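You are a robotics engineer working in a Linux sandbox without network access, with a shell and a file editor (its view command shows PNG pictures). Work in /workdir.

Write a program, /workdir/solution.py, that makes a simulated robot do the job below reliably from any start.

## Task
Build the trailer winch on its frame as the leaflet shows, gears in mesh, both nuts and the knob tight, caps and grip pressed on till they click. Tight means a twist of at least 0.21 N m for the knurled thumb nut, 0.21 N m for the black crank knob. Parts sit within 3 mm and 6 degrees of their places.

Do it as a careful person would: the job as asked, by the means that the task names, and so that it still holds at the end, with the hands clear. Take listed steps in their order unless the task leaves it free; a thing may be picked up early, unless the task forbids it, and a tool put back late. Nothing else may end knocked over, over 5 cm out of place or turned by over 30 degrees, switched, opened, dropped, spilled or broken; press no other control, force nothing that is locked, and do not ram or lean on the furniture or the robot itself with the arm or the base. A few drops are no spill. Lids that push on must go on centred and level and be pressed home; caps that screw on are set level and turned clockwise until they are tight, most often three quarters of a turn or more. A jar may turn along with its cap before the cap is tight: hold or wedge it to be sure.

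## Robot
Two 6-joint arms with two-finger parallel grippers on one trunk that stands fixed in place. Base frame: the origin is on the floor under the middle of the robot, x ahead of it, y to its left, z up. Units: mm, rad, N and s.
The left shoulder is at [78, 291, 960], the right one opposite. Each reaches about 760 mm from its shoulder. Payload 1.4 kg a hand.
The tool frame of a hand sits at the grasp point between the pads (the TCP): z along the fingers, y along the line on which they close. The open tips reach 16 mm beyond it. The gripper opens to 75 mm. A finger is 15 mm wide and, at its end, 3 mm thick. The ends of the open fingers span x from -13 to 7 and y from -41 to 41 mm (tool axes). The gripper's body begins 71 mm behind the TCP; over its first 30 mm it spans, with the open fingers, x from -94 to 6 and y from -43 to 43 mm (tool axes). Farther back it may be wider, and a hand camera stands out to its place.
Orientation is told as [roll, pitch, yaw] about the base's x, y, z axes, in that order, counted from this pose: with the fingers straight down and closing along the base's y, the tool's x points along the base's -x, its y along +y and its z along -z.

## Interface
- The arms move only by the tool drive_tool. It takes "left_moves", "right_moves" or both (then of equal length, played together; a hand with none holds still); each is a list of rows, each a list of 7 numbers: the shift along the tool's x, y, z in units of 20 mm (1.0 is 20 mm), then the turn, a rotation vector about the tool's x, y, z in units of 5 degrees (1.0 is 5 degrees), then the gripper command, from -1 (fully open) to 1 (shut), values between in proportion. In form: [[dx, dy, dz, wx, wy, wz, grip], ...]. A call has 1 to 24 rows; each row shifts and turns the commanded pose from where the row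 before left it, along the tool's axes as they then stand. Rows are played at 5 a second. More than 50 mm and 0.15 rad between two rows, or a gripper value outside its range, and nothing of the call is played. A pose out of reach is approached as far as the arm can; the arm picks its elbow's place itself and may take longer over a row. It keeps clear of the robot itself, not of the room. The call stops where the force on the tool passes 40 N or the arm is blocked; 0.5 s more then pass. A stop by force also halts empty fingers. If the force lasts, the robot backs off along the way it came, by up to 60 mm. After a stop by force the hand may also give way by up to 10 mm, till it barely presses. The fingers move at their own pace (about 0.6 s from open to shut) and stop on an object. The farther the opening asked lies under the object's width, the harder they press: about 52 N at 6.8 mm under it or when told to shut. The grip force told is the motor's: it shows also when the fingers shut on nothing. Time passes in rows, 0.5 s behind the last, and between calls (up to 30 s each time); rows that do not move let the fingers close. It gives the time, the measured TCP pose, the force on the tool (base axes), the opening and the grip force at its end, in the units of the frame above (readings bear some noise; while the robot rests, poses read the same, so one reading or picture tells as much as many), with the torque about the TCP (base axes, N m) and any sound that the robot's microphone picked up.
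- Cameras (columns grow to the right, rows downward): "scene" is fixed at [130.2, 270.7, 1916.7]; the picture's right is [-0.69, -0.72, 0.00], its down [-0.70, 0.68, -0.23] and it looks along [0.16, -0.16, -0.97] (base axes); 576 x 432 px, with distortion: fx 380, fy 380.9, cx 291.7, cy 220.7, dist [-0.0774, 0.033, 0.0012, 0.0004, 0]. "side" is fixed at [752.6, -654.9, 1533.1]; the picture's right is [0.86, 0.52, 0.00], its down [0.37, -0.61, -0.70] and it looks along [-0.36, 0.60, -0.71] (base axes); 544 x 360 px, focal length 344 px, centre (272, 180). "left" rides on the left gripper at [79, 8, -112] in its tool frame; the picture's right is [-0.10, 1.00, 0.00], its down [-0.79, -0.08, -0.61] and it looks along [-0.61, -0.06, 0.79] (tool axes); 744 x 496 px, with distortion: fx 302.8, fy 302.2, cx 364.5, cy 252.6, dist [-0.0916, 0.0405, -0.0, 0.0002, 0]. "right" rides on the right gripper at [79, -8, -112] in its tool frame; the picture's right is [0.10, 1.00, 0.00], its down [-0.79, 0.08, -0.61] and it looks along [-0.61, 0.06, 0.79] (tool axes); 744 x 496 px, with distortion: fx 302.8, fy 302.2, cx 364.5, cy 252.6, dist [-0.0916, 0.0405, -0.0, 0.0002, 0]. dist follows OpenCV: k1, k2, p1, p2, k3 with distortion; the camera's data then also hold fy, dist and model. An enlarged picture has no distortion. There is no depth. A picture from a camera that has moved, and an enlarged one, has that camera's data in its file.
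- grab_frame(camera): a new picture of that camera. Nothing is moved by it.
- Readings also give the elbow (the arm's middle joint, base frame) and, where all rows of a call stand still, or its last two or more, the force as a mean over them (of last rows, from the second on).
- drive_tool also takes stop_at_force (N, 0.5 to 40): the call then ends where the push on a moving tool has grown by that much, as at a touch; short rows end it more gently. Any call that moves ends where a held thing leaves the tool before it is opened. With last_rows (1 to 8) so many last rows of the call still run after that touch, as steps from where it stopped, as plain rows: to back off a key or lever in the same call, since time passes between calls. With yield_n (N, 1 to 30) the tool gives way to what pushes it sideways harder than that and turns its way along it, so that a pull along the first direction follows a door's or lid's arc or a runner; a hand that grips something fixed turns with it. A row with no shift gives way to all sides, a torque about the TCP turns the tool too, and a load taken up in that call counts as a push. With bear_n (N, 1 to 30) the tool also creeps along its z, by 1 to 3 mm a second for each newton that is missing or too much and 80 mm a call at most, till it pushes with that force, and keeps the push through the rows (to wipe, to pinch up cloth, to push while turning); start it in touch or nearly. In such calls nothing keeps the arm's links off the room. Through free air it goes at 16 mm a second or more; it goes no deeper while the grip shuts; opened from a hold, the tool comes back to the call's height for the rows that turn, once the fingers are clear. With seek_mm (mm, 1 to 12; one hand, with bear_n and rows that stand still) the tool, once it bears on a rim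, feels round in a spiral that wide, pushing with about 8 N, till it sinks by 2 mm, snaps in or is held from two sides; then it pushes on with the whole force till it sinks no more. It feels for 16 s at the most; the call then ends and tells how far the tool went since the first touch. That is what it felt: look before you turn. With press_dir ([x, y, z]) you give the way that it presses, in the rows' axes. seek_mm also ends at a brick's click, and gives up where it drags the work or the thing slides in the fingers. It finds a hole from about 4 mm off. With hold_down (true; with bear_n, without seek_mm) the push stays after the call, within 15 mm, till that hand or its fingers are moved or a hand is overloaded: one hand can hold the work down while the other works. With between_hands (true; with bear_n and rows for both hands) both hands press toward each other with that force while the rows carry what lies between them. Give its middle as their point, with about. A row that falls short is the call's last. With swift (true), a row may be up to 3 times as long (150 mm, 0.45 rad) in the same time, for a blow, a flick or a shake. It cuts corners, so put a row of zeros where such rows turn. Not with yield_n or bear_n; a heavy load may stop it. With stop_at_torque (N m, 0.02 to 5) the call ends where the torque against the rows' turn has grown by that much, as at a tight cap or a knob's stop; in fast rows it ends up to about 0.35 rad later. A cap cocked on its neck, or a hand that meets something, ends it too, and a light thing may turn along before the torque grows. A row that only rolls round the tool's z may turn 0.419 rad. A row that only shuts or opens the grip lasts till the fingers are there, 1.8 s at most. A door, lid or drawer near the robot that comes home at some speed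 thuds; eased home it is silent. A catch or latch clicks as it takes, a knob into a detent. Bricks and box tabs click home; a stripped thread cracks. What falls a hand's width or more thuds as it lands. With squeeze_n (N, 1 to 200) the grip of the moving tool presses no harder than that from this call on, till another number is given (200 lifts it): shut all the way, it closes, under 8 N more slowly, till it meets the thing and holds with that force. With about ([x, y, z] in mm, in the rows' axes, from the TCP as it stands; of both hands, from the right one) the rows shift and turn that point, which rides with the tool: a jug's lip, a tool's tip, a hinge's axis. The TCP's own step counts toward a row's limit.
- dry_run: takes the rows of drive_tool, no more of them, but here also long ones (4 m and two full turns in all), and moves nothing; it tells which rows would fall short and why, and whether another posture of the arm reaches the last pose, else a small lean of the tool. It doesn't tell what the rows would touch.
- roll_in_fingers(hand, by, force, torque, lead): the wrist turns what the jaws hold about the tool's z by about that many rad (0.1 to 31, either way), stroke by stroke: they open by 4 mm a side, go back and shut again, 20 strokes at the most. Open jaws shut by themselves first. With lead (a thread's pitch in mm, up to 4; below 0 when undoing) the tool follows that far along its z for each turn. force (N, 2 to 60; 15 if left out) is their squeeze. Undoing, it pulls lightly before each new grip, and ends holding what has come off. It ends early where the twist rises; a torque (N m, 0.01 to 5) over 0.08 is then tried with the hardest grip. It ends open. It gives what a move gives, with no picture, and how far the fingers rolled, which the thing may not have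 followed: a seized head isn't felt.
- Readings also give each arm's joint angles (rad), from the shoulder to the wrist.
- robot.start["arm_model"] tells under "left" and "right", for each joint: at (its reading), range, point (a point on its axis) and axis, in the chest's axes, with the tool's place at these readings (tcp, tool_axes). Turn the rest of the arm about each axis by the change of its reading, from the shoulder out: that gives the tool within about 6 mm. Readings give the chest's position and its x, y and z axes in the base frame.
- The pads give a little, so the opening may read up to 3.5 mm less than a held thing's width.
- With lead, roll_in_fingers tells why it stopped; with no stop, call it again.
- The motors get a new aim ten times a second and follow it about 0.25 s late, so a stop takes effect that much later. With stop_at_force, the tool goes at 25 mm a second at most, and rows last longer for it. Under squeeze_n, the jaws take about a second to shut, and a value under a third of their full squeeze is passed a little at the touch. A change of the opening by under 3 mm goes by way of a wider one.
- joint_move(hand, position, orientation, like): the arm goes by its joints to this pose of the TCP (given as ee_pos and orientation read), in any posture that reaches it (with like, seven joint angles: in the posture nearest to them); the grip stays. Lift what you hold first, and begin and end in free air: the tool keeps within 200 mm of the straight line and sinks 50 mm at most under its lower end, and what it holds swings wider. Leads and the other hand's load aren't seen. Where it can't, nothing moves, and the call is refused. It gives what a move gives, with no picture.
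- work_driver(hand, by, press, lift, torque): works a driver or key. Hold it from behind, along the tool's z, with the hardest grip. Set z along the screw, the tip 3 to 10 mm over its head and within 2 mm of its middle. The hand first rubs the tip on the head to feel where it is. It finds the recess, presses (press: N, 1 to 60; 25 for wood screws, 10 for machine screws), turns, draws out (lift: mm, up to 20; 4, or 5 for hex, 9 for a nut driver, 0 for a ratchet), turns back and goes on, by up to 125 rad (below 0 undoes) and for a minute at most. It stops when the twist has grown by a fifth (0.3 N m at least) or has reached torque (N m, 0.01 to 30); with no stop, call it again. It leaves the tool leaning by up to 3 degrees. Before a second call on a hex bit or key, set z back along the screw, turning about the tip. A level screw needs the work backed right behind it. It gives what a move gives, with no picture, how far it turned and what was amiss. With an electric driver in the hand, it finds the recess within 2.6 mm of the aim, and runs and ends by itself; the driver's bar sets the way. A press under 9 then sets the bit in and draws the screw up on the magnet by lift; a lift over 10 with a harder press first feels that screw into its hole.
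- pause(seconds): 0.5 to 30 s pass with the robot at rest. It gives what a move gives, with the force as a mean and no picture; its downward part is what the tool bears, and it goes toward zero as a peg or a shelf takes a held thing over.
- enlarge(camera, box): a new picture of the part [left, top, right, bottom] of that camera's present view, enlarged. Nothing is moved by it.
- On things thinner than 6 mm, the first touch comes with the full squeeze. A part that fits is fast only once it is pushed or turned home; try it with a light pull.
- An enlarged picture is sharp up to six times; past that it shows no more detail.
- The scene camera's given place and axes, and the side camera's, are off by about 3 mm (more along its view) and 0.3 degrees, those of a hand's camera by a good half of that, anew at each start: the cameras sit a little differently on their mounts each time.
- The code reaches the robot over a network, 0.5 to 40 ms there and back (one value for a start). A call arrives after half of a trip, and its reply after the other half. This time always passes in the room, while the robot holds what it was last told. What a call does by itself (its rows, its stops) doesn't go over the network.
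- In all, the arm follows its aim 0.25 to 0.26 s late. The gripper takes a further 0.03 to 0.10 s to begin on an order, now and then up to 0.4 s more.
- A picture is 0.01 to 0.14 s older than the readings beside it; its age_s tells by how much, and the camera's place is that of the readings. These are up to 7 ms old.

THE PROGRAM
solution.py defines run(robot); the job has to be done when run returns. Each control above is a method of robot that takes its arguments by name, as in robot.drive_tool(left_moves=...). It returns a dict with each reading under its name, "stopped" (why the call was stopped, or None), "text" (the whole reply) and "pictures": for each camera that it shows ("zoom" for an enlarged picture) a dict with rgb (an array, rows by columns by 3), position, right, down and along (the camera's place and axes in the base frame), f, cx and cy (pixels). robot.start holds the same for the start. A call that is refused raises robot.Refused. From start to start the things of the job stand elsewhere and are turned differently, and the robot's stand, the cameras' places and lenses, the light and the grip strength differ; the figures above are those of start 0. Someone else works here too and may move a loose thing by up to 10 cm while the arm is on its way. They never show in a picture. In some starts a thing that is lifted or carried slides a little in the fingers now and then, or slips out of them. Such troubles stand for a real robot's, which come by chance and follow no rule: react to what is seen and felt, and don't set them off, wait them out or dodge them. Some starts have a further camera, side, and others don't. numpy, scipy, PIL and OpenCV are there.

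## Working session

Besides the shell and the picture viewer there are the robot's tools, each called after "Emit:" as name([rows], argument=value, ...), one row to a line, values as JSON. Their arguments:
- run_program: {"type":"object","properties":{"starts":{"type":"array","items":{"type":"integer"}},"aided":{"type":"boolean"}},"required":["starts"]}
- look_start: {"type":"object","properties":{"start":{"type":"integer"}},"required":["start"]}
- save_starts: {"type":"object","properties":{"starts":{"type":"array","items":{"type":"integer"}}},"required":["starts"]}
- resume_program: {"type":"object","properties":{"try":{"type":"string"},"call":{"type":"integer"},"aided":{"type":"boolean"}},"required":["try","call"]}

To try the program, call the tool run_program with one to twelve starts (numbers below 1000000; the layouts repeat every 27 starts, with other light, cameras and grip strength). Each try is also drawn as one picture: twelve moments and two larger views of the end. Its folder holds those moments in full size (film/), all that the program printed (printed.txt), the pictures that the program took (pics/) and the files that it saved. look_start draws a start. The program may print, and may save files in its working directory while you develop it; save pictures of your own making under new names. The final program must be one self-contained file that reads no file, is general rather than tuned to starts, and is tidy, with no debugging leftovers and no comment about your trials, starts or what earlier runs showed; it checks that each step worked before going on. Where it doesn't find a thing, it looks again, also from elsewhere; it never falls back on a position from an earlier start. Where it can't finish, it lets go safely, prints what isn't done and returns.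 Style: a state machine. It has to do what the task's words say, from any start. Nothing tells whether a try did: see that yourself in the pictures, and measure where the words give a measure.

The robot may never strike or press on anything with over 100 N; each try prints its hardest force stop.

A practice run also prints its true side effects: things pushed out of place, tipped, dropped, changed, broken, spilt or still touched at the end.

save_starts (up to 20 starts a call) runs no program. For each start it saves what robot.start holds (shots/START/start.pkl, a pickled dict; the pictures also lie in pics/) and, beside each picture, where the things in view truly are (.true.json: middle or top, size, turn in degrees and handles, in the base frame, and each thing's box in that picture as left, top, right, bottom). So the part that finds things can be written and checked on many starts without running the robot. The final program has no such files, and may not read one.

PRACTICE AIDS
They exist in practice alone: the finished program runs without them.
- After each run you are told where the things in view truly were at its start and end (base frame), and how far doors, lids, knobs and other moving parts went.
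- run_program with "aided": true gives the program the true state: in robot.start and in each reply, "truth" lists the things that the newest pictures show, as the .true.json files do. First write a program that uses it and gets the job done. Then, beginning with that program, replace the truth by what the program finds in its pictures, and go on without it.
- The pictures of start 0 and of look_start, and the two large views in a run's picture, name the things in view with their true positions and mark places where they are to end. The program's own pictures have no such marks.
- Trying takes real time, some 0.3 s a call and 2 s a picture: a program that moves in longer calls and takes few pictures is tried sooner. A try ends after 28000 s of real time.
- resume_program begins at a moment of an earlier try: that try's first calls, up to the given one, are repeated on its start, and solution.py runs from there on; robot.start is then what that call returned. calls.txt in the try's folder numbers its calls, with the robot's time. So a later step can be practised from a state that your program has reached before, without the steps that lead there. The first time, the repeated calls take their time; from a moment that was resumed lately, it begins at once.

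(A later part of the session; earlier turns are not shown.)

```bash
cd /workdir && cat src/n_main.py
```

```text
from m_fastening import *


# ----------------------------------------------------------- state machine

# Where a hand looks about: swing, heading, tilt, height, and how far short of the frame.
LOOKOUTS = ((0, 0, 20, 980, 90), (0.3, 0.7, 15, 930, 60), (0.6, -0.7, 25, 930, 60))
SEARCHES = ((0.3, 0, 0, 1000, 250), (0, 0, 15, 950, 0), (0.8, 0, 10, 960, 40))
PATIENCE = 9    # mishaps in one step, and moves on a part's way


class Builder:
    """Each state is a method that does its work, checks it and gives the next state."""

    def __init__(self, robot):
        self.scene = Scene(robot)
        self.todo, self.done = list(STEPS), []
        self.thing = self.move = self.dragging = self.origin = self.fitting = None
        self.mishaps, self.tried, self.misses, self.calibrated = [], [], 0, False

    def run(self, state):
        while state:
            checkpoint((self, state.__name__), state.__name__ + " " + (self.todo[0].kind if self.todo else ""))  # DEV
            try:
                state = state()
            except Exception as mishap:
                mishap_note(mishap)  # DEV
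                print(f"Setback: {mishap}.")
                self.mishaps.append(mishap)
                state = self.recover if len(self.mishaps) <= PATIENCE else self.give_up

    @property
    def step(self):
        return self.todo[0]

    @property
    def arm(self):
        return self.move.grasp.arm

    def park(self, *arms):
        for arm in sorted(arms or self.scene.arms, key=lambda arm: -arm.at[2]):
            if norm(arm.q - parked(arm)) > 0.1:
                travel(self.scene, arm, parked(arm))

    def look_out(self, arm, swing, heading, tilt, height, short):
        toward = (self.scene.middle - arm.foot[:3, 3])[:2]
        way = bearing(toward) + swing * arm.side
        spot = polar(np.clip(norm(toward) - short, 300, 480), way, arm.foot[:2, 3])
        axes = tool_axes(way + heading * arm.side, tilt * DEG)
        travel(self.scene, arm, arm.reach(pose((*spot, height), axes), EASY_ELBOW + 0.3))

    def scan(self, kind):
        """Looks with the hands' cameras, from several places, for a thing that the one overhead does not show."""
        scene, known = self.scene, len(self.scene.all(kind))
        for arm, lookout in itertools.product(scene.arms, SEARCHES):
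            self.park(arm.partner)
            arm.opening = FULL_OPENING
            self.look_out(arm, *lookout)
            scene.seek(overhead_map(scene.picture(arm), []), "block" if kind == "shaft" else kind)
            scene.add_holders()
            if len(scene.all(kind)) > known:
                return scene.all(kind)[-1]
        raise Lost(f"the {kind} is nowhere to be seen")

    def spare_parts(self):
        return [thing for thing in self.scene.all(self.step.kind) if thing not in self.done]

    def survey(self):
        self.park()
        self.scene.survey(self.step.kind)
        note("missing", [kind for kind in MARKS if self.scene.lacking(kind)])
        return self.choose if self.calibrated else self.calibrate

    def calibrate(self):
        """Learns how each arm and its camera truly stand."""
        for arm in self.scene.arms[::-1]:
            arm.opening = 40
            for lookout in LOOKOUTS:
                self.look_out(arm, *lookout)
                if lookout is LOOKOUTS[0]:
                    self.scene.look_at_fingers(arm)
                self.scene.look_around(arm, together=True)
        self.calibrated = True
        return self.choose

    def choose(self):
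        if self.scene.lacking("frame"):
            return self.search_frame
        if not self.spare_parts():
            return self.search_part
        seat = seat_of(self.scene, self.step)[:3, 3]
        self.thing = min(self.spare_parts(), key=lambda thing: norm(thing.at - seat))
        return self.examine if self.mishaps or self.thing.doubtful else self.fetch

    def search_frame(self):
        """Finds the frame, and starts afresh: its holes and pins may have passed for parts."""
        self.scene.things, self.calibrated = [self.scan("frame")], False
        return self.survey

    def search_part(self):
        self.thing = self.scan(self.step.kind)
        return self.examine

    def examine(self):
        """Has a close look at a part whose turn, height or lean is in doubt."""
        scene, thing = self.scene, self.thing
        arm = min(scene.arms, key=lambda arm: norm(arm.foot[:3, 3] - thing.at))
        points = apply(thing.pose, part_skin(thing.kind))
        screens = [other for other in scene.things if other is not thing]
        arm.opening = FULL_OPENING
        arm.follow(vantage(scene, arm, points[::len(points) // 25 + 1], screens, partner_balls(arm)) or [arm.q])
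        if thing.kind in FALLS and not thing.carrier:
            scene.find_rest(arm, thing)
        extra = standing_doubt(thing, 4, 7, 0.06) if self.mishaps else standing_doubt(thing, 1)
        watch(scene, arm, thing, extra, any_turn=bool(thing.carrier))
        return self.fetch

    def fetch(self):
        if len(self.tried) > PATIENCE:
            raise Stopped(f"the {self.thing.kind} cannot be brought to its place")
        self.origin, self.fitting = self.thing.pose, None
        fallen_disc = self.thing.fallen and self.thing.kind in UNDERSIDES
        if fallen_disc and self.thing.upended:
            return self.turn_over
        self.move = plan_step(self.scene, self.step, self.thing, self.tried)
        if fallen_disc and self.move.cost == np.inf:
            return self.turn_over
        tool = self.thing.pose @ self.move.grasp.tool
        self.tried.append(tool)
        if self.move.cost == np.inf or self.arm.solve(tool, EASY_ELBOW + (0.15 if self.mishaps else -0.05)) is None:
            self.dragging = plan_drag(self.scene, self.thing)
            if self.dragging:
                return self.draw_near
        if self.move.cost == np.inf:
            raise Stopped(f"the {self.thing.kind} is out of reach")
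        take(self.scene, self.thing, self.move.grasp)
        return self.fit if self.move.final else self.pass_on

    def turn_over(self):
        pinch, self.move = plan_flip(self.scene, self.thing, seat_of(self.scene, self.step), self.tried)
        self.tried.append(pinch)
        take_by_rim(self.scene, self.thing, self.move.grasp, pinch)
        return self.pass_on

    def draw_near(self):
        drag(self.scene, self.thing, *self.dragging)
        return self.fetch

    def pass_on(self):
        set_down(self.scene, self.arm, self.move.target)
        tipped = abs(lean_of(self.move.target) - lean_of(self.origin)) > 0.5
        return self.survey if tipped else self.fetch

    def put_back(self):
        set_down(self.scene, self.arm, self.origin)
        return self.fetch

    def fit(self):
        fitting = Fitting(self.scene, self.arm, self.step, self.move.target @ self.move.grasp.tool)
        fitting.approach()
        self.fitting = fitting
        for _ in range(3):
            fitting.line_up(self.misses)
            if fitting.enter() and fitting.go_home():
                fitting.release()
                return self.inspect
            self.misses += 1
            fitting.withdraw()
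        raise Stopped(f"the {self.thing.kind} does not go on")

    def inspect(self):
        if not self.fitting.check():
            self.scene.tracker.hand_over(self.thing, None)
            self.fitting = None
            raise Lost(f"the {self.thing.kind} is not in its place")
        if self.step.fix == "screw":
            return self.screw
        if self.step.fix == "press" and not self.fitting.clicked:
            return self.press
        if self.fitting.height >= 2.5:
            return self.reseat
        return self.straighten if self.step.kind in LEVERS else self.tick_off

    def reseat(self):
        """Takes hold of a part that has stuck on its pin, and works it down."""
        scene, thing = self.scene, self.thing
        self.move = plan_step(scene, self.step, thing, self.tried, in_place=True)
        self.tried.append(thing.pose @ self.move.grasp.tool)
        if self.move.cost == np.inf or len(self.tried) > PATIENCE:
            raise Stopped(f"the {thing.kind} does not go home")
        close_on(scene, thing, self.move.grasp, standing_doubt(thing, 1, 2, 0.03))
        attach(scene, self.arm, thing, self.move.grasp.tool)
        self.fitting = Fitting(scene, self.arm, self.step, self.arm.pose)
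        self.fitting.ease()
        if not self.fitting.go_home():
            self.fitting.withdraw()
            return self.fit
        self.fitting.release()
        return self.inspect

    def press(self):
        if not press(self.scene, self.thing):
            raise Stopped(f"the {self.thing.kind} does not click")
        return self.inspect

    def screw(self):
        screwing = Screwing(self.scene, self.step, self.thing)
        screwing.get_ready()
        tight = screwing.run_down()
        screwing.leave()
        if not tight:
            raise Stopped(f"the {self.thing.kind} does not get tight")
        return self.tick_off

    def straighten(self):
        """Brings the pawl, or the crank by its grip, in line with the frame."""
        scene, arm, lever = self.scene, self.arm, LEVERS[self.step.kind]
        angle = askew(scene, arm, lever)
        for _ in range(min(PATIENCE - len(self.mishaps), 3)):
            if abs(angle) > lever.slack:
                arm = swing(scene, lever, self.thing, -angle)
                angle = askew(scene, arm, lever)
        print(f"The {lever.kind} stands {abs(angle + lever.yaw) / DEG:.0f} degrees off the frame's line.")
        note("ASKEW", lever.kind, (angle + lever.yaw) / DEG)
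        return self.tick_off

    def tick_off(self):
        print(f"The {self.step.kind} is in place.")
        self.done.append(self.thing)
        self.todo.pop(0)
        self.fitting, self.mishaps, self.tried, self.misses = None, [], [], 0
        return self.choose if self.todo else self.finish

    def recover(self):
        """Frees the hands, and goes on from where the part now is."""
        for arm in self.scene.arms:
            back_off(self.scene, arm)
        if not self.todo:
            return self.finish
        if self.move and self.arm.held:
            self.park(self.arm.partner)
            if len(self.mishaps) % 2 == 0 and self.origin[2, 3] < BENCH_Z + 2:
                return self.put_back
            return self.fit if self.move.final else self.pass_on
        return self.inspect if self.fitting else self.survey

    def give_up(self):
        print(f"Stopped: {self.mishaps[-1]}. Not done:", ", ".join(step.kind for step in self.todo) or "parking")
        for arm in self.scene.arms:
                back_off(self.scene, arm)
                if arm.held:
                    set_down(self.scene, arm, self.origin)
                self.park(arm)

    def finish(self):
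        self.park()
        print("The winch is built.")


def run(robot):
    builder = Builder(robot)
    builder.run(builder.survey)
```

```bash
cd /workdir && cat src/j_plans.py
```

```text
from i_routes import *


# ------------------------------------------------------------------- plans

@dataclass(frozen=True)
class Hold:
    """A way to take a part: where the fingertips go, its width there, and the hand's headings."""
    tips: tuple
    width: float
    headings: range = range(0, 360, 15)
    makeshift: bool = False    # it only serves to bring the part nearer


HOLDS = {
    "washer": [Hold((0, 0, -4.5), 32)],
    "drum": [Hold((0, 0, 24), 54)],
    "cheek": [Hold((0, 0, 3.8), 25.7)],
    "shaft": [Hold((0, 0, 80), 14, range(0, 360, 12))],
    "ring": [Hold((0, 0, 2), 35, range(15, 360, 30))],
    "pawl": [Hold((0, 0, 2), 18, range(0, 360, 180)), Hold((-13, 0, 2), 44, range(90, 360, 180))],
    "yellow cap": [Hold((0, 0, 2.5), 16)],
    "tube": [Hold((0, 0, 48), 19)],
    "plate": [Hold((0, 0, -5), 48, range(0, 360, 180))],
    "bush": [Hold((0, 0, 4.5), 28)],
    "nut": [Hold((0, 0, 4), 30)],
    "blue cap": [Hold((0, 0, 3), 23)],
    "crank": [Hold((58, 0, 2), 23, range(0, 360, 180)), Hold((*CRANK_PIN, 20), 10, makeshift=True)],
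    "knob": [Hold((0, 0, 4), 33)],
    "grip": [Hold((0, 0, 42), 27)],
}
TILTS = (-20, -10, 0, 10, 20, 30, 35, 40, 45, 49, 52, 57, 62)
WEIGHTS = dict(drum=4.7, cheek=1.0, shaft=1.7, tube=0.8, plate=2.5, crank=2.6, ring=0.5, nut=0.5)    # N
RODS = ("tube", "grip", "shaft")    # long enough to be fitted with the grasp that lifts them off their side
UNDERSIDES = {"drum": 45.0, "cheek": 10.2}    # the room under the rim of a disc that is upended
PINCH_OPENING = 36.0
DETOUR = 2.5    # the cost of setting a part down on its way
DRAG_SPOTS = {"crank": [(x, 0, 5) for x in (0, 45, 85)]}
ELBOW_ROOM = 18.0    # how much wider than a part the fingers open to take it


@dataclass(eq=False)
class Grasp:
    arm: Arm
    hold: Hold
    tool: np.ndarray    # the tool's pose on the part

    @property
    def tilt(self):
        return np.pi - lean_of(self.tool)

    @property
    def opening(self):
        return min(self.hold.width + ELBOW_ROOM, FULL_OPENING)


@dataclass
class Move:
    """Take a part with this grasp and bring it to that pose."""
    grasp: Grasp
    target: np.ndarray
    cost: float
    final: bool


def hook_of(axes):
    """The spot on the back of the lower finger that bears on a part's far edge to drag it."""
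    return np.array([-1.5, -4.1 * np.sign(axes[2, 1]), 9])


def tool_at(tips, heading, tilt):
    """The tool's pose with its lowest corner at that height and its pads on that upright."""
    axes = tool_axes(heading, tilt)
    offset = axes @ (np.clip(1 + 5 * tilt, -4, 6), 0, 16)
    offset[2] = min(axes[2] @ (x, 0, 16) for x in (-5, 7))
    return pose(tips - offset, axes)


def tools_for(hold):
    return [tool_at(hold.tips, heading * DEG, tilt * DEG) for heading in hold.headings for tilt in TILTS]


def grasps_of(scene, thing):
    """All ways to take the thing with the fingers closing level."""
    holds = HOLDS[thing.kind]
    if thing.fallen:
        tools = [(holds[-1], tool) for tool in tools_on_fallen(thing, holds[-1])]
    else:
        tools = [(hold, tool) for hold in holds for tool in tools_for(hold)]
    return [Grasp(arm, hold, tool) for arm in scene.arms for hold, tool in tools]


def tools_on_fallen(thing, hold):
    """The tool's poses on a fallen thing at which the fingers can come down and close."""
    waist = apply(thing.pose, hold.tips + UP * (thing.kind not in RODS) * 0.7 * (thing.shape.height - hold.tips[2]))
    tips = np.r_[waist[:2], max(waist[2] - 8, thing.floor + 2)]
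    headings = bearing(thing.pose[:, 2]) + np.arange(0, 360, 15 if thing.upended else 180) * DEG
    for heading, tilt in itertools.product(headings, (-40, -35, -30, *TILTS)):
        tool = tool_at(tips, heading, tilt * DEG)
        fingers = np.vstack([apply(raised(tool, height), gripper_skin(hold.width + spare)[:-len(PALM_SKIN)])
                             for height, spare in ((30, ELBOW_ROOM), (0, ELBOW_ROOM), (0, 7))])
        if fingers[:, 2].min() > thing.floor + 1.5 and clearance(fingers, [thing]) > 2:
            yield inv(thing.pose) @ tool


def strain(arm, *tools):
    """A cost that grows as the joints come near their limits at any of these poses."""
    cost = 0.0
    for tool in tools:
        q = arm.solve(tool)
        if q is None:
            return np.inf
        bend = min(q[2], arm.elbow(tool)) - JOINT_LOW[2]
        near = max(0.0, 1 - leeway(q) / 0.15) ** 2 + max(0.0, 1 - bend / 0.5) ** 2
        cost = max(cost, 3 * near + 0.15 * (q[4] ** 2 + 0.3 * q[5] ** 2))
    return cost


def room_for(tool, width, things):
    """How clear the gripper is of the bench and the things, but for what is under its very tips."""
    points = apply(tool, gripper_skin(width))
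    tips = points[:len(FINGER_SKIN), 2].min()
    points[:-len(PALM_SKIN), 2] = np.maximum(points[:-len(PALM_SKIN), 2], tips + 4)
    return min(clearance(points, things, 15.0), points[-len(PALM_SKIN):, 2].min() - BENCH_Z + 5)


def crowding(room):
    return 8 / room - 8 / 15 if room > 1.5 else np.inf


def neighbours(scene, point, *left_out):
    return [t for t in scene.obstacles(*left_out) if t.shape.distance(apply(inv(t.pose), [point]))[0] < 220]


def drop_height(tool, width, things, depth):
    """How far above its seat a part must be let go to keep the gripper clear; and the room there."""
    heights = np.linspace(depth, 0, int(depth / 9) + 3)
    lowest, least = np.inf, 15.0
    for height in heights:
        room = min(room_for(raised(tool, height), width + spare, things) for spare in (0, 7))
        if room < 3:
            break
        lowest, least = height, min(least, room)
    return lowest, least


def cost_table(poses, grasps, cost):
    """The cost of each grasp at each pose; tool poses that come up again are reckoned once."""
    known, table = {}, np.zeros((len(poses), len(grasps)))
    tools = np.array(poses)[:, None] @ np.array([grasp.tool for grasp in grasps])
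    keys = tools.round(2) + 0.0
    for i, j in np.ndindex(table.shape):
        key = grasps[j].arm, keys[i, j].tobytes()
        if key not in known:
            known[key] = cost(grasps[j], tools[i, j])
        table[i, j] = known[key]
    return table


def free_spots(scene, thing, rest, toward):
    """Poses on the open bench at which to set the thing down, resting so, on its way to that point."""
    others = scene.obstacles(thing)
    grid = np.mgrid[260:640:20, -460:560:20, BENCH_Z + 5:BENCH_Z + 6].reshape(3, -1).T
    rim = scene.corners[:, :2].astype(np.float32)
    room = np.min([t.shape.distance(apply(inv(t.pose), grid)) for t in others]
                  + [[cv2.pointPolygonTest(rim, point[:2], True) for point in grid]], 0)
    feet = [min((arm.foot[:2, 3] for arm in scene.arms), key=lambda foot: norm(foot - end[:2]))
            for end in (thing.at, toward)]
    both = [arm.foot[:2, 3] for arm in scene.arms]
    poses = []
    merits = [np.minimum(room, 65) - 0.15 * np.maximum(cdist(grid[:, :2], pair).max(1), 400)
              for pair in (feet, both)]
    for merit in merits * 4:
        spot = grid[np.argmax(np.where(room > 30, merit, -np.inf))]
        room[norm(grid - spot) < 65] = 0
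        for yaw in np.arange(0, 360, 15) * DEG:
            place = upright(*spot[:2], BENCH_Z, yaw) @ rest
            points = apply(place, part_skin(thing.kind))
            if clearance(points, others, 16) > 15 and all(
                    cv2.pointPolygonTest(rim, point[:2], True) > 15 for point in points[::5]):
                poses.append(place)
    return poses


def hidden_share(points, eye, screens):
    hidden = [t.shape.hides(apply(inv(t.pose), points), apply(inv(t.pose), eye), 0) for t in screens]
    return np.mean(np.any(hidden, 0))


def likeness_to(shunned, tool):
    return sum(np.exp(-(distance_between(other, tool, 60) / 25) ** 2) for other in shunned)


def cheapest(options):
    """What follows the cost in the option that costs least."""
    cost, *best = min(options, key=lambda option: option[0], default=[np.inf])
    if cost == np.inf:
        raise Stopped("out of reach")
    return best


def drawbacks(scene, thing, grasp, shunned):
    """A cost for a grasp from which the thing is hard to see, or that is like one that has failed."""
    tool, rims = thing.pose @ grasp.tool, thing.shape.rims[:, 0]
    screens = [t for t in scene.things if t is not thing and t.shape.height > 25 and norm(t.at - thing.at) < 150]
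    hidden = hidden_share(apply(thing.pose, rims[::len(rims) // 25]),
                          (raised(tool, 20) @ grasp.arm.mount)[:3, 3], screens)
    return 4 * hidden ** 2 + likeness_to(shunned, tool)


def taking_cost(scene, thing):
    """A function that gives the cost of taking the thing with a grasp, the tool at a given pose."""
    around = functools.cache(lambda x, y: neighbours(scene, (x, y, BENCH_Z + 30), thing))

    def cost(grasp, tool):
        effort = strain(grasp.arm, tool)
        if effort == np.inf:
            return effort
        things = around(*tool[:2, 3] // 40 * 40 + 20)
        room = min(room_for(raised(tool, height), width, things)
                   for height, width in ((30, grasp.opening), (0, grasp.opening), (0, grasp.hold.width)))
        return effort + crowding(room) + 0.7 * grasp.hold.makeshift

    return cost


def taking_costs(scene, thing, grasps, shunned):
    """The cost of taking the thing, where it is, with each grasp."""
    costs = cost_table([thing.pose], grasps, taking_cost(scene, thing))[0]
    for index in np.flatnonzero(costs < np.inf):
        costs[index] += drawbacks(scene, thing, grasps[index], shunned)
    return costs


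def with_stopover(scene, thing, move, grasps, take, onward):
    """That move, or a cheaper one to a free spot where the thing can be taken anew."""
    if move.cost <= take.min() + onward.min() + DETOUR + 0.5:
        return move
    rest = resting(thing.kind, thing.pose[:3, :3] if thing.fallen else np.eye(3))
    spots = free_spots(scene, thing, rest, move.target[:3, 3])
    there = cost_table(spots, grasps, taking_cost(scene, thing))
    tilts = np.square([grasp.tilt for grasp in grasps])
    total = take + 0.5 * tilts + there + (there + onward).min(1)[:, None] + DETOUR
    spot, best = np.unravel_index(np.argmin(total), total.shape)
    return Move(grasps[best], spots[spot], total.min(), False) if total.min() < move.cost else move


def plan_move(scene, thing, step, seats, seat_costs, shunned):
    """The best way to bring the thing to one of its seats, or on its way there."""
    grasps, around_seat = grasps_of(scene, thing), neighbours(scene, seats[0][:3, 3], thing)
    tilts = np.square([grasp.tilt for grasp in grasps])

    def seated(grasp, tool):
        cost = np.inf if grasp.hold.makeshift else strain(grasp.arm, raised(tool, max(step.gates) + 8), tool)
        if cost == np.inf:
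            return cost
        drop, room = drop_height(tool, grasp.hold.width, around_seat, step.depth)
        return cost + drop * step.drop_cost + 0.5 * crowding(room) if drop < step.depth else np.inf

    take = taking_costs(scene, thing, grasps, shunned)
    put = cost_table(seats, grasps, seated) + (2.5 if step.fix else 1) * tilts + np.reshape(seat_costs, (-1, 1))
    seat, best = np.unravel_index(np.argmin(take + put), put.shape)
    move = Move(grasps[best], seats[seat], (take + put).min(), True)
    note("plan", thing.kind, "take %.1f put %.1f direct %.1f" % (take.min(), put.min(), move.cost))
    if thing.fallen or not thing.carrier and thing.kind not in FOOT_HEIGHTS:
        move = with_stopover(scene, thing, move, grasps, take, put.min(0))
    note("  ->", move.grasp.arm.hand, "tilt %.0f cost %.1f" % (move.grasp.tilt / DEG, move.cost), move.final,
         "heading %.0f %.0f" % tuple(bearing(-(p @ move.grasp.tool)[:, 0]) / DEG for p in (thing.pose, move.target)),
         thing.at, move.target[:3, 3])
    return move


def tippings(thing, grasp):
    """How that grasp can set a fallen thing down nearer to upright: each way's cost, and the thing's pose."""
    hinge = (thing.pose @ grasp.tool)[:3, 1]
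    for way, lean in itertools.product((1, -1), np.array((90,) if thing.upended else (8, 20, 32, 44)) * DEG):
        rest = resting(thing.kind, rot(hinge * way * (lean_of(thing.pose) - lean)) @ thing.pose[:3, :3])
        drop = max(3 - apply(rest @ grasp.tool, gripper_skin(grasp.opening))[:, 2].min(), 0)
        if drop < 7 and abs(lean_of(rest) - lean) < 0.2:
            yield 0.3 * drop + 4 * lean, raised(rest, drop)


def plan_righting(scene, thing, seat, shunned):
    """A move that tips a fallen part from its head to its side, or from there to its foot."""
    grasps, standing = grasps_of(scene, thing), taking_cost(scene, thing)
    take, onward, options = taking_costs(scene, thing, grasps, shunned), np.full(len(grasps), np.inf), []
    for index, grasp in enumerate(grasps):
        for cost, rest in tippings(thing, grasp):
            onward[index] = min(onward[index], cost)
            options.append((take[index] + cost, grasp, rest))
    move = Move(grasps[0], seat, np.inf, False)
    for cost, grasp, rest in sorted(options, key=lambda option: option[0])[:10]:
        for spot in free_spots(scene, thing, rest, seat[:3, 3]) if cost < move.cost - 0.3 else ():
            total = cost + standing(grasp, spot @ grasp.tool)
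            if total < move.cost:
                move = Move(grasp, spot, total, False)
    move = with_stopover(scene, thing, move, grasps, take, onward)
    note("  righting", move.grasp.arm.hand, sum(o[0] < np.inf for o in options), "cost %.1f" % move.cost, [
         "tilt %.0f q %s" % (180 - lean_of(p @ move.grasp.tool) / DEG, move.grasp.arm.solve(p @ move.grasp.tool)) for p in (thing.pose, move.target)],
         "lean %.0f" % (lean_of(move.target) / DEG), thing.at, move.target[:3, 3])
    return move


def pinches(thing, roll):
    """Poses at which the open fingers lie on both sides of a fallen disc's rim."""
    head = thing.pose @ pose(UP * thing.shape.height, ON_HEAD)
    for heading, slope in itertools.product(np.arange(0, 360, 10) * DEG, np.array((10, 20, 28, 35)) * DEG):
        rim = np.array((-thing.shape.size / 2, 0, UNDERSIDES[thing.kind]))
        overlap = min(17, (rim[2] - 4.6) / np.sin(slope))
        place = rim + ry(slope) @ (overlap - 16, 0, PINCH_OPENING / 2 - rim[2] / 10)
        yield head @ upright(0, 0, 0, heading) @ pose(place, tool_axes(0, np.pi / 2 - slope) @ rz(roll))


def layings(thing, spots, roll):
    """Poses at which the far rim of a pinched disc is about to touch the bench."""
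    for spot, slope in itertools.product(spots, np.array((18, 28)) * DEG):
        place = np.array((-0.45, 0, np.sin(slope) + 0.06)) * thing.shape.size
        yield spot @ pose(place, tool_axes(0, np.pi / 2 - slope) @ rz(roll))


def drawn_back(tool):
    return tool @ pose(-35 * UP)


def plan_flip(scene, thing, seat, shunned):
    """A pose at which to pinch a fallen disc, and the move that lays it down the right way up."""
    spots, things, options = free_spots(scene, thing, np.eye(4), seat[:3, 3]), scene.obstacles(thing), []

    def cost(arm, axis, tool):
        effort = strain(arm, tool, drawn_back(tool), raised(tool, 100))
        if effort < np.inf:
            effort += crowding(min(room_for(place, PINCH_OPENING, things) for place in (tool, drawn_back(tool))))
        return effort + 3 * (tool[:3, 2] @ axis) ** 2 + likeness_to(shunned, tool)

    for arm, roll in itertools.product(scene.arms, (np.pi / 2, -np.pi / 2)):
        taking, laying = (functools.partial(cost, arm, axis) for axis in (thing.pose[:3, 2], UP))
        pinch, lay = min(pinches(thing, roll), key=taking), min(layings(thing, spots, -roll), key=laying)
        in_hand, total = pose(UP * thing.shape.size / 2, rx(roll)), taking(pinch) + laying(lay)
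        options.append((total, pinch, Move(Grasp(arm, None, inv(in_hand)), lay @ in_hand, total, False)))
    note("  flip", [(round(o[0], 1), o[2].grasp.arm.hand, o[2].target[:3, 3].round(), lean_of(o[2].target) // DEG) for o in options])
    return cheapest(options)


def free_shifts(scene, thing, way):
    """Shifts along the bench, about that way, for which the thing has room; each with a cost."""
    things, body = neighbours(scene, thing.at, thing), apply(thing.pose, part_skin(thing.kind))
    grasps, standing = grasps_of(scene, thing)[::3], taking_cost(scene, thing)
    tilts = np.array([grasp.tilt for grasp in grasps]) ** 2
    needed, shifts = min(4, clearance(body, things) - 1), []
    for turn in np.arange(-60, 61, 20) * DEG:
        steps = np.outer(np.arange(5, 101, 5), rz(way + turn)[:, 0])
        free = list(itertools.takewhile(lambda shift: clearance(body + shift, things, 5.0) > needed, steps))
        for shift in free[:3:-4]:
            there = (cost_table([shifted(thing.pose, shift)], grasps, standing) + 2 * tilts).min()
            shifts.append((min(there, 9 - norm(shift) / 30) + norm(shift) / 200 + 0.5 * turn ** 2, shift))
    return sorted(shifts, key=lambda option: option[0])


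def hooks_on(thing, heading):
    """Poses at which shut fingers reach over a low thing with that heading and lie on its far edge."""
    for middle in apply(thing.pose, DRAG_SPOTS.get(thing.kind, [UP * thing.shape.height / 2])):
        ray = middle + UP * (middle[2] - thing.floor) + np.outer(np.arange(0, 22, 0.5), rz(heading)[:, 0])
        beyond = thing.shape.distance(apply(inv(thing.pose), ray - 1.5 * UP)) > 0
        for edge in ray[beyond & (middle[2] < thing.floor + 18)][:1]:
            for tilt, roll in itertools.product((35, 42, 48, 53, 58, 62), (-90, 90)):
                axes = tool_axes(heading, tilt * DEG) @ rz(roll * DEG)
                yield pose(edge - axes @ hook_of(axes), axes)


def plan_drag(scene, thing):
    """An arm, a pose at which its shut fingers hook the thing, and a shift that draws it nearer."""
    things, best, least = neighbours(scene, thing.at, thing), None, np.inf
    for arm in scene.arms:
        out = bearing(thing.at - arm.foot[:3, 3])
        if all(arm.solve(tool) is None for tool in hooks_on(thing, out)):
            continue
        for (price, shift), slant in itertools.product(free_shifts(scene, thing, out + np.pi), (0, -0.3, 0.3)):
            for tool in hooks_on(thing, bearing(-shift) + slant):
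                cost = price + 2 * abs(slant) + (np.pi - lean_of(tool)) ** 2
                if cost < least:
                    cost += strain(arm, tool, shifted(tool, shift))
                if cost < least:
                    cost += crowding(min(room_for(shifted(tool, shift * k / 4), 0, things) for k in range(5)))
                if cost < least:
                    best, least = (arm, tool, shift), cost
    note("  drag", least, best and (best[0].hand, best[0].solve(best[1]), 180 - lean_of(best[1]) / DEG, best[2]))
    return best


def vantage(scene, arm, points, screens, keep_off, other_eye=None):
    """A way to where the arm sees these points well, across the other eye's line."""
    centre = points.mean(0)
    things = scene.obstacles()
    screens = [t for t in screens if norm(t.at - centre) < 260]
    cloud = gripper_skin(FULL_OPENING)[::4]

    def promise(q):
        sight = centre - (arm.frames(q)[-1] @ arm.mount)[:3, 3]
        across = 1 if other_eye is None else norm(np.cross(unit(sight), unit(centre - other_eye)))
        return across / (norm(sight) + 150)

    def share(q):
        frames = arm.frames(q)
        camera, gripper = frames[-1] @ arm.mount, apply(frames[-1], cloud)
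        if (gap_between(swept(arm, [q]), keep_off) < ARMS_APART + 10 or gripper[:, 2].min() < BENCH_Z + 35
                or clearance(gripper, things) < 25
                or not arm.lens.inside(arm.lens.lens(apply(inv(camera), centre)), 40)):
            return 0.0
        return (1 - hidden_share(points, camera[:3, 3], screens + arm.gripper(frames[-1], FULL_OPENING)[:2])) ** 2

    options, straight = [], bearing(centre - arm.foot[:3, 3])
    for turn, dip, distance, off_axis in itertools.product(
            np.arange(-75, 76, 15) * DEG, np.array([15, 27, 42]) * DEG,
            (190, 240, 300, 370, 450, 550), np.array([15, 45]) * DEG):
        axes = tool_axes(straight + turn, np.pi / 2 - dip - off_axis)
        eye = centre - distance * (rz(straight + turn) @ ry(dip))[:, 0]
        options.append(arm.solve(pose(eye - axes @ arm.mount[:3, 3], axes), EASY_ELBOW + 0.1))
    best, merit = None, 1.25 * promise(arm.q) * share(arm.q)
    for q in sorted((q for q in options if q is not None and leeway(q) > 0.12), key=promise, reverse=True):
        if promise(q) <= merit:
            break
        value = promise(q) * share(q)
        if value > 1.03 * merit:
            path = plan_route(scene, arm, q)
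            if gap_between(swept(arm, path), partner_balls(arm)) > ARMS_APART and arm.allows(path):
                best, merit = path, value
    note("  vantage", arm.hand, "moves" if best is not None else "stays", "%.2f" % (merit * 400))
    return best
```

```bash
cd /workdir && cat src/l_skills.py
```

```text
from k_steps import *

# ------------------------------------------------------------------ skills

SQUEEZE = 30
MOST_GIVE = 88.0    # a tool that stays much farther behind its command counts as blocked
# How built-in parts may lean and turn when they are touched.
PLAY = {"shaft": spread(0.2, 0.2, 0.1, 0.012, 0.012, 0.08), "crank": spread(0.5, 0.5, 0.5, 0.02, 0.05, 0.05),
        "pawl": spread(0.3, 0.3, 0.3, 0.02, 0.02, 0.08)}


def slid(thing):
    """How far a held thing may have slid and rolled between the pads."""
    carry = adjoint(inv(thing.local) @ pose((0, 0, 10)))
    return carry @ spread(2.5, 0.5, 2.5, 0.03, 0.08, 0.03) @ carry.T + spread(0, 0, 0, 0, 0, 0.06)


def headroom(scene, thing, place):
    """How far above that place the thing is clear of all that stands close by."""
    outline = apply(place, part_skin(thing.kind))[::4] * (1, 1, 0)
    outline = np.vstack([outline, np.c_[circle(25, place[:2, 3])[::8], np.zeros(12)]])
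    things = neighbours(scene, place[:3, 3], thing, scene.leaflet)
    for height in range(160, 0, -10):
        if clearance(outline + UP * (place[2, 3] + height), things) < 12:
            return height + 10
    return 10


def reach_over(scene, arm, tool, height):
    """Brings the tool above that pose, with the way down to it free."""
    goal = arm.reach(raised(tool, height), EASY_ELBOW)
    travel(scene, arm, goal, np.linspace(goal, arm.reach(tool), 4))


def watch(scene, arm, thing, extra, any_turn=False):
    if not scene.look_at(arm, thing, extra, any_turn) and not scene.look_at(arm, thing, 5 * extra):
        raise Lost(f"the {thing.kind} is not in sight")


def close_on(scene, thing, grasp, extra):
    """Grips the thing where it stands."""
    arm = grasp.arm
    arm.opening = grasp.opening
    goal = thing.pose @ grasp.tool
    reach_over(scene, arm, goal, max(corners_of(thing)[:, 2].max() - goal[2, 3] + 38, 30))
    watch(scene, arm, thing, extra)
    arm.slide(raised(thing.pose @ grasp.tool, 5))
    watch(scene, arm, thing, extra / 4)
    goal = thing.pose @ grasp.tool
    arm.settle(goal, above=5, within=1.3)
    arm.sink(arm.at[2] - goal[2, 3])
    note("  take err", apply(inv(goal), arm.at))
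    arm.grip(0, SQUEEZE)
    note("  width", arm.width, "of", grasp.hold.width, apply(inv(goal), arm.at))
    if abs(arm.width + 1 - grasp.hold.width) > 4.5:
        raise Lost(f"the fingers missed the {thing.kind}")


def stand_clear(scene, arm, thing):
    """Has the arm leave room for the thing to be lifted."""
    make_way(scene, arm, np.vstack([part_balls(thing, raised(thing.pose, height)) for height in (0, 40, 80)]))


def take(scene, thing, grasp):
    arm = grasp.arm
    stand_clear(scene, arm.partner, thing)
    close_on(scene, thing, grasp, standing_doubt(thing, 3, 1))
    height = 25 if thing.carrier is None else headroom(scene, thing, thing.pose)
    attach(scene, arm, thing, grasp.tool)
    arm.slide(raised(arm.pose, height), 6)
    watch(scene, arm, thing, slid(thing))


def attach(scene, arm, thing, tool):
    """Notes that the pads have centred the thing between them and carry it."""
    tracker = scene.tracker
    tracker.hand_over(thing, arm)
    between_pads, carry = thing.pose @ tool, adjoint(tool)
    tracker.loosen(thing, carry @ spread(0.5, 2, 0.5, 0.02, 0.015, 0.02) @ carry.T)
    tracker.measure(tracker.slopes(thing, arm, between_pads)[1:2],
                    -apply(inv(arm.pose), between_pads[:3, 3])[1:2], spread(0.4))
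    arm.held, arm.held_width = thing, arm.width
    arm.load = WEIGHTS.get(thing.kind, 0.2), apply(thing.local, thing.shape.middle)


def let_go(scene, arm, carrier, spare=10.0):
    arm.unload(carrier)
    arm.aim = arm.q
    arm.grip(arm.width + spare)


def set_down(scene, arm, place):
    thing = arm.held
    reach_over(scene, arm, place @ inv(thing.local), 25)
    scene.look_around(arm)
    scene.look_at(arm, thing, slid(thing))
    goal = place @ inv(thing.local)
    arm.slide(raised(goal, 5))
    arm.sink(arm.at[2] - goal[2, 3] + 1)
    let_go(scene, arm, None, ELBOW_ROOM)
    thing.local = pose((*thing.at[:2], place[2, 3]), rz(yaw_of(thing.pose @ inv(place))) @ place[:3, :3])
    scene.tracker.enter(thing, standing_doubt(thing, 1.5))
    one_finger_under = abs(arm.pose[2, 1]) > 0.6
    if one_finger_under:
        arm.slide(drawn_back(arm.pose), 4)
    arm.slide(raised(arm.pose, np.ptp(corners_of(thing)[:, 2]) + 15))


def drag(scene, thing, arm, tool, shift):
    """Hooks the thing with shut fingers and draws it along the bench."""
    planned, tip = thing.at.copy(), hook_of(tool[:3, :3])
    arm.opening, arm.squeeze = 0, SQUEEZE
    reach_over(scene, arm, tool, 30)
    watch(scene, arm, thing, standing_doubt(thing, 3, 1))
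    arm.slide(shifted(tool, thing.at - planned + 8 * UP))
    scene.look_at(arm, thing)
    tool = shifted(tool, thing.at - planned)
    arm.settle(tool, tip, above=6, within=1.5)
    arm.sink(arm.at[2] - tool[2, 3] + 1, 5)
    with arm.bearing(3, tip):
        arm.play([arm.reach(tool)] * 2)
        note("  bearing", apply(arm.pose, tip) - apply(tool, tip), arm.force)
        arm.follow([arm.reach(shifted(tool, part)) for part in np.linspace(0, shift, int(norm(shift) / 5) + 2)])
    note("  dragged", apply(arm.pose, tip) - apply(shifted(tool, shift), tip), arm.force)
    arm.play([arm.q] * 2)
    arm.slide(shifted(arm.pose, 35 * UP + 20 * unit(shift)))
    thing.local = shifted(thing.local, shift)
    scene.tracker.loosen(thing, standing_doubt(thing, 4))
    watch(scene, arm, thing, standing_doubt(thing, 6), any_turn=True)


def take_by_rim(scene, thing, grasp, pinch):
    """Pinches the rim of a fallen disc, and lifts it."""
    arm, planned = grasp.arm, thing.at.copy()
    arm.opening = PINCH_OPENING
    stand_clear(scene, arm.partner, thing)
    reach_over(scene, arm, drawn_back(pinch), 40)
    watch(scene, arm, thing, standing_doubt(thing, 3, 1))
    pinch = shifted(pinch, thing.at - planned)
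    arm.slide(drawn_back(pinch))
    arm.settle(drawn_back(pinch), within=1.5)
    arm.slide(pinch, 4)
    note("  pinch", arm.at - pinch[:3, 3], arm.force)
    arm.grip(0)
    note("  pinched", arm.at - pinch[:3, 3], arm.force, arm.width)
    if arm.width > 10:
        raise Lost(f"the fingers missed the {thing.kind}")
    thing.local = arm.pose @ inv(grasp.tool)
    attach(scene, arm, thing, grasp.tool)
    arm.slide(raised(arm.pose, 50), 6)


def back_off(scene, arm):
    """After a mishap: opens a hand that carries nothing, and raises the hand clear."""
    arm.aim = arm.q
    with contextlib.suppress(Stopped, Lost):
        if arm.held:
            arm.grip(0, arm.squeeze)
    with contextlib.suppress(Stopped, Lost):
        if not arm.held:
            arm.grip(arm.opening or arm.width + 14)
    if arm.at[2] < 930:
        path = arm.line(raised(arm.pose, min(960 - arm.at[2], 110 if arm.held else 60)), 10)
        with contextlib.suppress(Stopped, Lost):
            arm.follow(path)


def push_till_click(arm, tool, point, forces):
    """Pushes a point of the tool down toward that pose, harder and harder; tells whether something clicked."""
    clicks, goal = arm.clicks, arm.reach(raised(tool, -1))
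    give = norm(jacobian(chain(goal), chain(goal)[-1, :3, 3])[:3] @ arm.give(goal, 1, point))
    with contextlib.suppress(Stopped):
        for force in np.minimum(forces, MOST_GIVE / give):
            with arm.bearing(force, point):
                arm.play([goal] * 3)
            note("  push", force, arm.clicks - clicks, arm.at - tool[:3, 3], arm.force)
            if arm.clicks > clicks or arm.at[2] < tool[2, 3] - 6:
                break
    arm.play([arm.q] * 2)
    return arm.clicks > clicks


class Fitting:
    """Puts the part in one hand on its pin while the other hand's camera looks on."""

    def __init__(self, scene, arm, step, tool):
        self.scene, self.arm, self.step, self.thing = scene, arm, step, arm.held
        self.helper, self.guide = arm.partner, scene.one(step.guide)
        wobbly = scene.one("crank") if step.kind == "knob" else self.guide
        self.plays = {scene.one("frame"): None, self.guide: None, wobbly: PLAY.get(wobbly.kind)}
        self.yaw = nearest_seat(scene, step, tool @ self.thing.local)
        self.clicks = arm.clicks
        self.over = max(headroom(scene, self.thing, self.place(0)), step.depth + 15)

    def place(self, height):
        return seat_of(self.scene, self.step, self.yaw) @ pose(UP * height)

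    def tool(self, height):
        return self.place(height) @ inv(self.thing.local)

    @property
    def height(self):
        return apply(inv(self.place(0)), self.thing.at)[2]

    @property
    def aside(self):
        return norm(apply(inv(self.place(0)), self.thing.at)[:2])

    @property
    def threaded(self):
        return self.height < self.step.depth - 7 and self.aside < 8

    @property
    def clicked(self):
        return self.arm.clicks > self.clicks

    def approach(self):
        scene, arm = self.scene, self.arm
        reach_over(scene, arm, self.tool(0), self.over)
        mouth = self.tool(self.step.depth + 4)
        radius = min(self.thing.shape.bounds[1, 1], 14)
        points = apply(self.place(self.step.depth),
                       [(*p, z) for r, z in ((4, -3), (radius, 5), (radius, 14)) for p in circle(r)[::9]])
        keep_off = swept(arm, [arm.reach(self.tool(h)) for h in (0, self.over / 2, self.over + 20)])
        screens = [t for t in scene.things if t not in (self.thing, self.guide)] + arm.gripper(mouth)
        path = vantage(scene, self.helper, points, screens, keep_off, (mouth @ arm.mount)[:3, 3])
        self.helper.opening = FULL_OPENING
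        if path:
            self.helper.follow(path)
        elif self.helper.width < FULL_OPENING - 5:
            self.helper.grip(FULL_OPENING)

    def look(self, *arms):
        """Sees the part and the top of its pin in the same pictures."""
        scene, seen = self.scene, set()
        for arm in arms:
            pin = apply(self.place(min(self.step.depth, self.height)),
                        list(itertools.product((-12, 12), (-12, 12), (-25, 5))))
            view = scene.picture(arm, np.vstack([pin, corners_of(self.thing)]))
            extras = {**self.plays, self.thing: slid(self.thing)}
            seen |= {thing for thing, extra in extras.items() if scene.sight(view, thing, extra) > ENOUGH}
            show(scene.aimed(view), [self.thing, self.guide])  # DEV
        note("  off", step_of(inv(self.place(self.step.depth)) @ self.thing.pose) * (1, 1, 1, 57.3, 57.3, 57.3), "sd",
             np.sqrt(np.diag(scene.tracker.expect(scene.tracker.slopes(self.thing, self.guide, self.thing.pose))))[:3])
        if self.thing not in seen:
            watch(scene, self.arm, self.thing, 3 * slid(self.thing))
        if self.guide not in seen and self.guide.kind == "crank":
            watch(scene, arms[0], self.guide, 4 * PLAY["crank"])

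    def line_up(self, misses):
        """Comes to rest over the pin. After misses, every other try is aimed a little aside, on a spiral."""
        arm, depth = self.arm, self.step.depth
        aside = np.r_[polar(min(1.3 * np.sqrt(misses // 2), 3) * (misses % 2), 1.2 * misses), 0]
        self.look(arm)
        if self.step.gates[0] > depth:
            arm.slide(self.tool(self.step.gates[0] + 8))
            arm.settle(self.tool(self.step.gates[0]), self.thing.local[:3, 3], above=6, within=1.5)
        arm.slide(self.tool(depth + 7))
        for _ in range(3):
            before = self.thing.local
            self.look(self.helper, arm)
            arm.settle(shifted(self.tool(depth - 1), aside), self.thing.local[:3, 3], above=6)
            if distance_between(before, self.thing.local, 50) < 3:
                break

    def report(self, tag):  # DEV
        note("  " + tag, step_of(inv(self.place(0)) @ self.thing.pose) * (1, 1, 1, 57.3, 57.3, 57.3),  # DEV
             self.arm.force, self.arm.width)  # DEV

    def enter(self):
        """Sinks onto the top of the pin; tells whether the part has caught it."""
        arm, depth = self.arm, self.step.depth
        self.report("lined up")  # DEV
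        arm.sink(self.height - depth + 5.5, 3)
        self.report("sunk")  # DEV
        if self.height > depth - 3 or self.step.fix == "screw":
            with arm.bearing(1.2 if self.guide.kind == "crank" else 3, self.thing.local[:3, 3]):
                arm.shiver(arm.reach(self.tool(self.height - 1)), 6)
            self.report("nudged")  # DEV
        if self.height < depth - 4 and self.aside < 2.5 and not self.step.fix:
            return True
        self.look(self.helper, arm)
        if self.step.fix == "screw":
            return self.height < depth - 1.5 and self.aside < 6
        return self.aside < (1.8 if self.height > depth - 3 else 3.0)

    def withdraw(self):
        """Lifts the part off its pin, which may lean otherwise than was believed."""
        self.plays[self.guide] = PLAY.get(self.guide.kind)
        self.arm.slide(self.tool(self.step.depth + 12))

    def stir(self, radius, twist):
        """Leans on the part and stirs it, so that it finds its way down."""
        arm, path, low = self.arm, [], self.place(self.height - 8)
        for angle in np.arange(13) * np.pi / 3:
            stir = upright(*polar(radius * min(1, 0.5 + angle / 8), angle), 0, twist * np.sin(angle / 2))
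            path.append(arm.reach(low @ stir @ inv(self.thing.local)))
        arm.follow([*path, arm.reach(low @ inv(self.thing.local))])

    def lower(self, height, slack):
        """Goes down to that height over the seat; tells whether it got within the slack of it."""
        twist = 4 * DEG if self.thing.kind in ("shaft", "crank", "ring") else 0.0
        self.arm.slide(self.tool(height - 1.5), 7)
        self.report("lowered")  # DEV
        for radius in (0, 1.5, 3.0):
            if self.height < height + slack:
                break
            if radius:
                self.stir(radius, twist * radius)
            if self.height > height + 8:
                self.arm.slide(self.tool(max(height, self.height - 25)), 7)
            self.arm.shiver(self.arm.reach(self.tool(max(height - 3, self.height - 12))), 6)
            self.report("wiggled")  # DEV
        return self.height < height + slack and self.aside < 4.5

    def drop(self):
        """How far above its seat the part has to be let go."""
        things = neighbours(self.scene, self.place(0)[:3, 3], self.thing)
        return min(drop_height(self.tool(0), self.arm.width, things, self.step.depth)[0], self.step.depth - 6)

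    def ease(self):
        """Lifts a part that has caught on its way down, and brings it in line again."""
        height = self.height + 5
        self.arm.slide(self.tool(height), 5)
        self.look(self.helper, self.arm)
        self.arm.shiver(self.arm.reach(self.tool(height)))

    def work_down(self, height, slack):
        for _ in range(2):
            if self.lower(height, slack):
                return True
            if not self.threaded:
                return False
            self.ease()
        return self.lower(height, slack)

    def go_home(self):
        """Takes the part down as far as the gripper can follow it; tells whether it may be let go."""
        depth = self.step.depth
        if self.step.fix == "screw":
            return True
        for gate in self.step.gates:
            if self.drop() + 20 < gate < self.height + 12 and not self.work_down(gate - 12, 7):
                return self.threaded
        if self.step.fix == "press":
            if not self.work_down(0, min(depth - 2, 8)):
                return False
            if not self.clicked:
                push_till_click(self.arm, self.tool(0), self.thing.local[:3, 3], (5, 10, 15, 20))
            return True
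        if self.thing.kind == "ring" and self.height > 60:
            self.arm.slide(self.tool(max(self.drop(), 50)), 7)
            self.scene.look_at(self.helper, self.guide, PLAY["shaft"])
            self.look(self.arm)
        drop = self.drop()
        note("  drop", drop)
        return self.work_down(drop, min(3 + drop, 7)) or self.threaded

    def release(self):
        let_go(self.scene, self.arm, self.guide)
        self.arm.slide(raised(self.arm.pose, max(self.over - self.height, 25)))

    def check(self):
        """Looks where the part has come to rest; tells whether it is on its pin."""
        scene, thing = self.scene, self.thing
        fell = np.clip(self.height, 0, 25)
        yaw = yaw_of(inv(self.guide.pose) @ thing.pose)
        thing.carrier, thing.local = self.guide, upright(*self.step.at, self.step.seat, yaw)
        scene.tracker.enter(thing, spread(0.4, 0.4, 0.7, 0.01, 0.01, 0.03))
        extra = spread(0.3, 0.3, 3 + fell / 2.5, 0.03, 0.03, 0.1)
        seen = [scene.look_at(arm, thing, extra, thing.kind == "drum") for arm in (self.arm, self.helper)]
        self.report("CHECK " + thing.kind + str(seen))  # DEV
        if any(seen):
            return True
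        poses = [thing.pose @ pose(UP * height) for height in np.arange(0, self.step.gates[0] + 4, 6)]
        scene.tracker.loosen(thing, spread(1, 1, 2, 0.02, 0.02, 0.1))
        view = scene.picture(self.helper, np.vstack([corners_of(Thing(thing.kind, place)) for place in poses]))
        scene.find_among(view, thing, poses)
        return scene.sight(view, thing, extra) > 1.5 * ENOUGH
```

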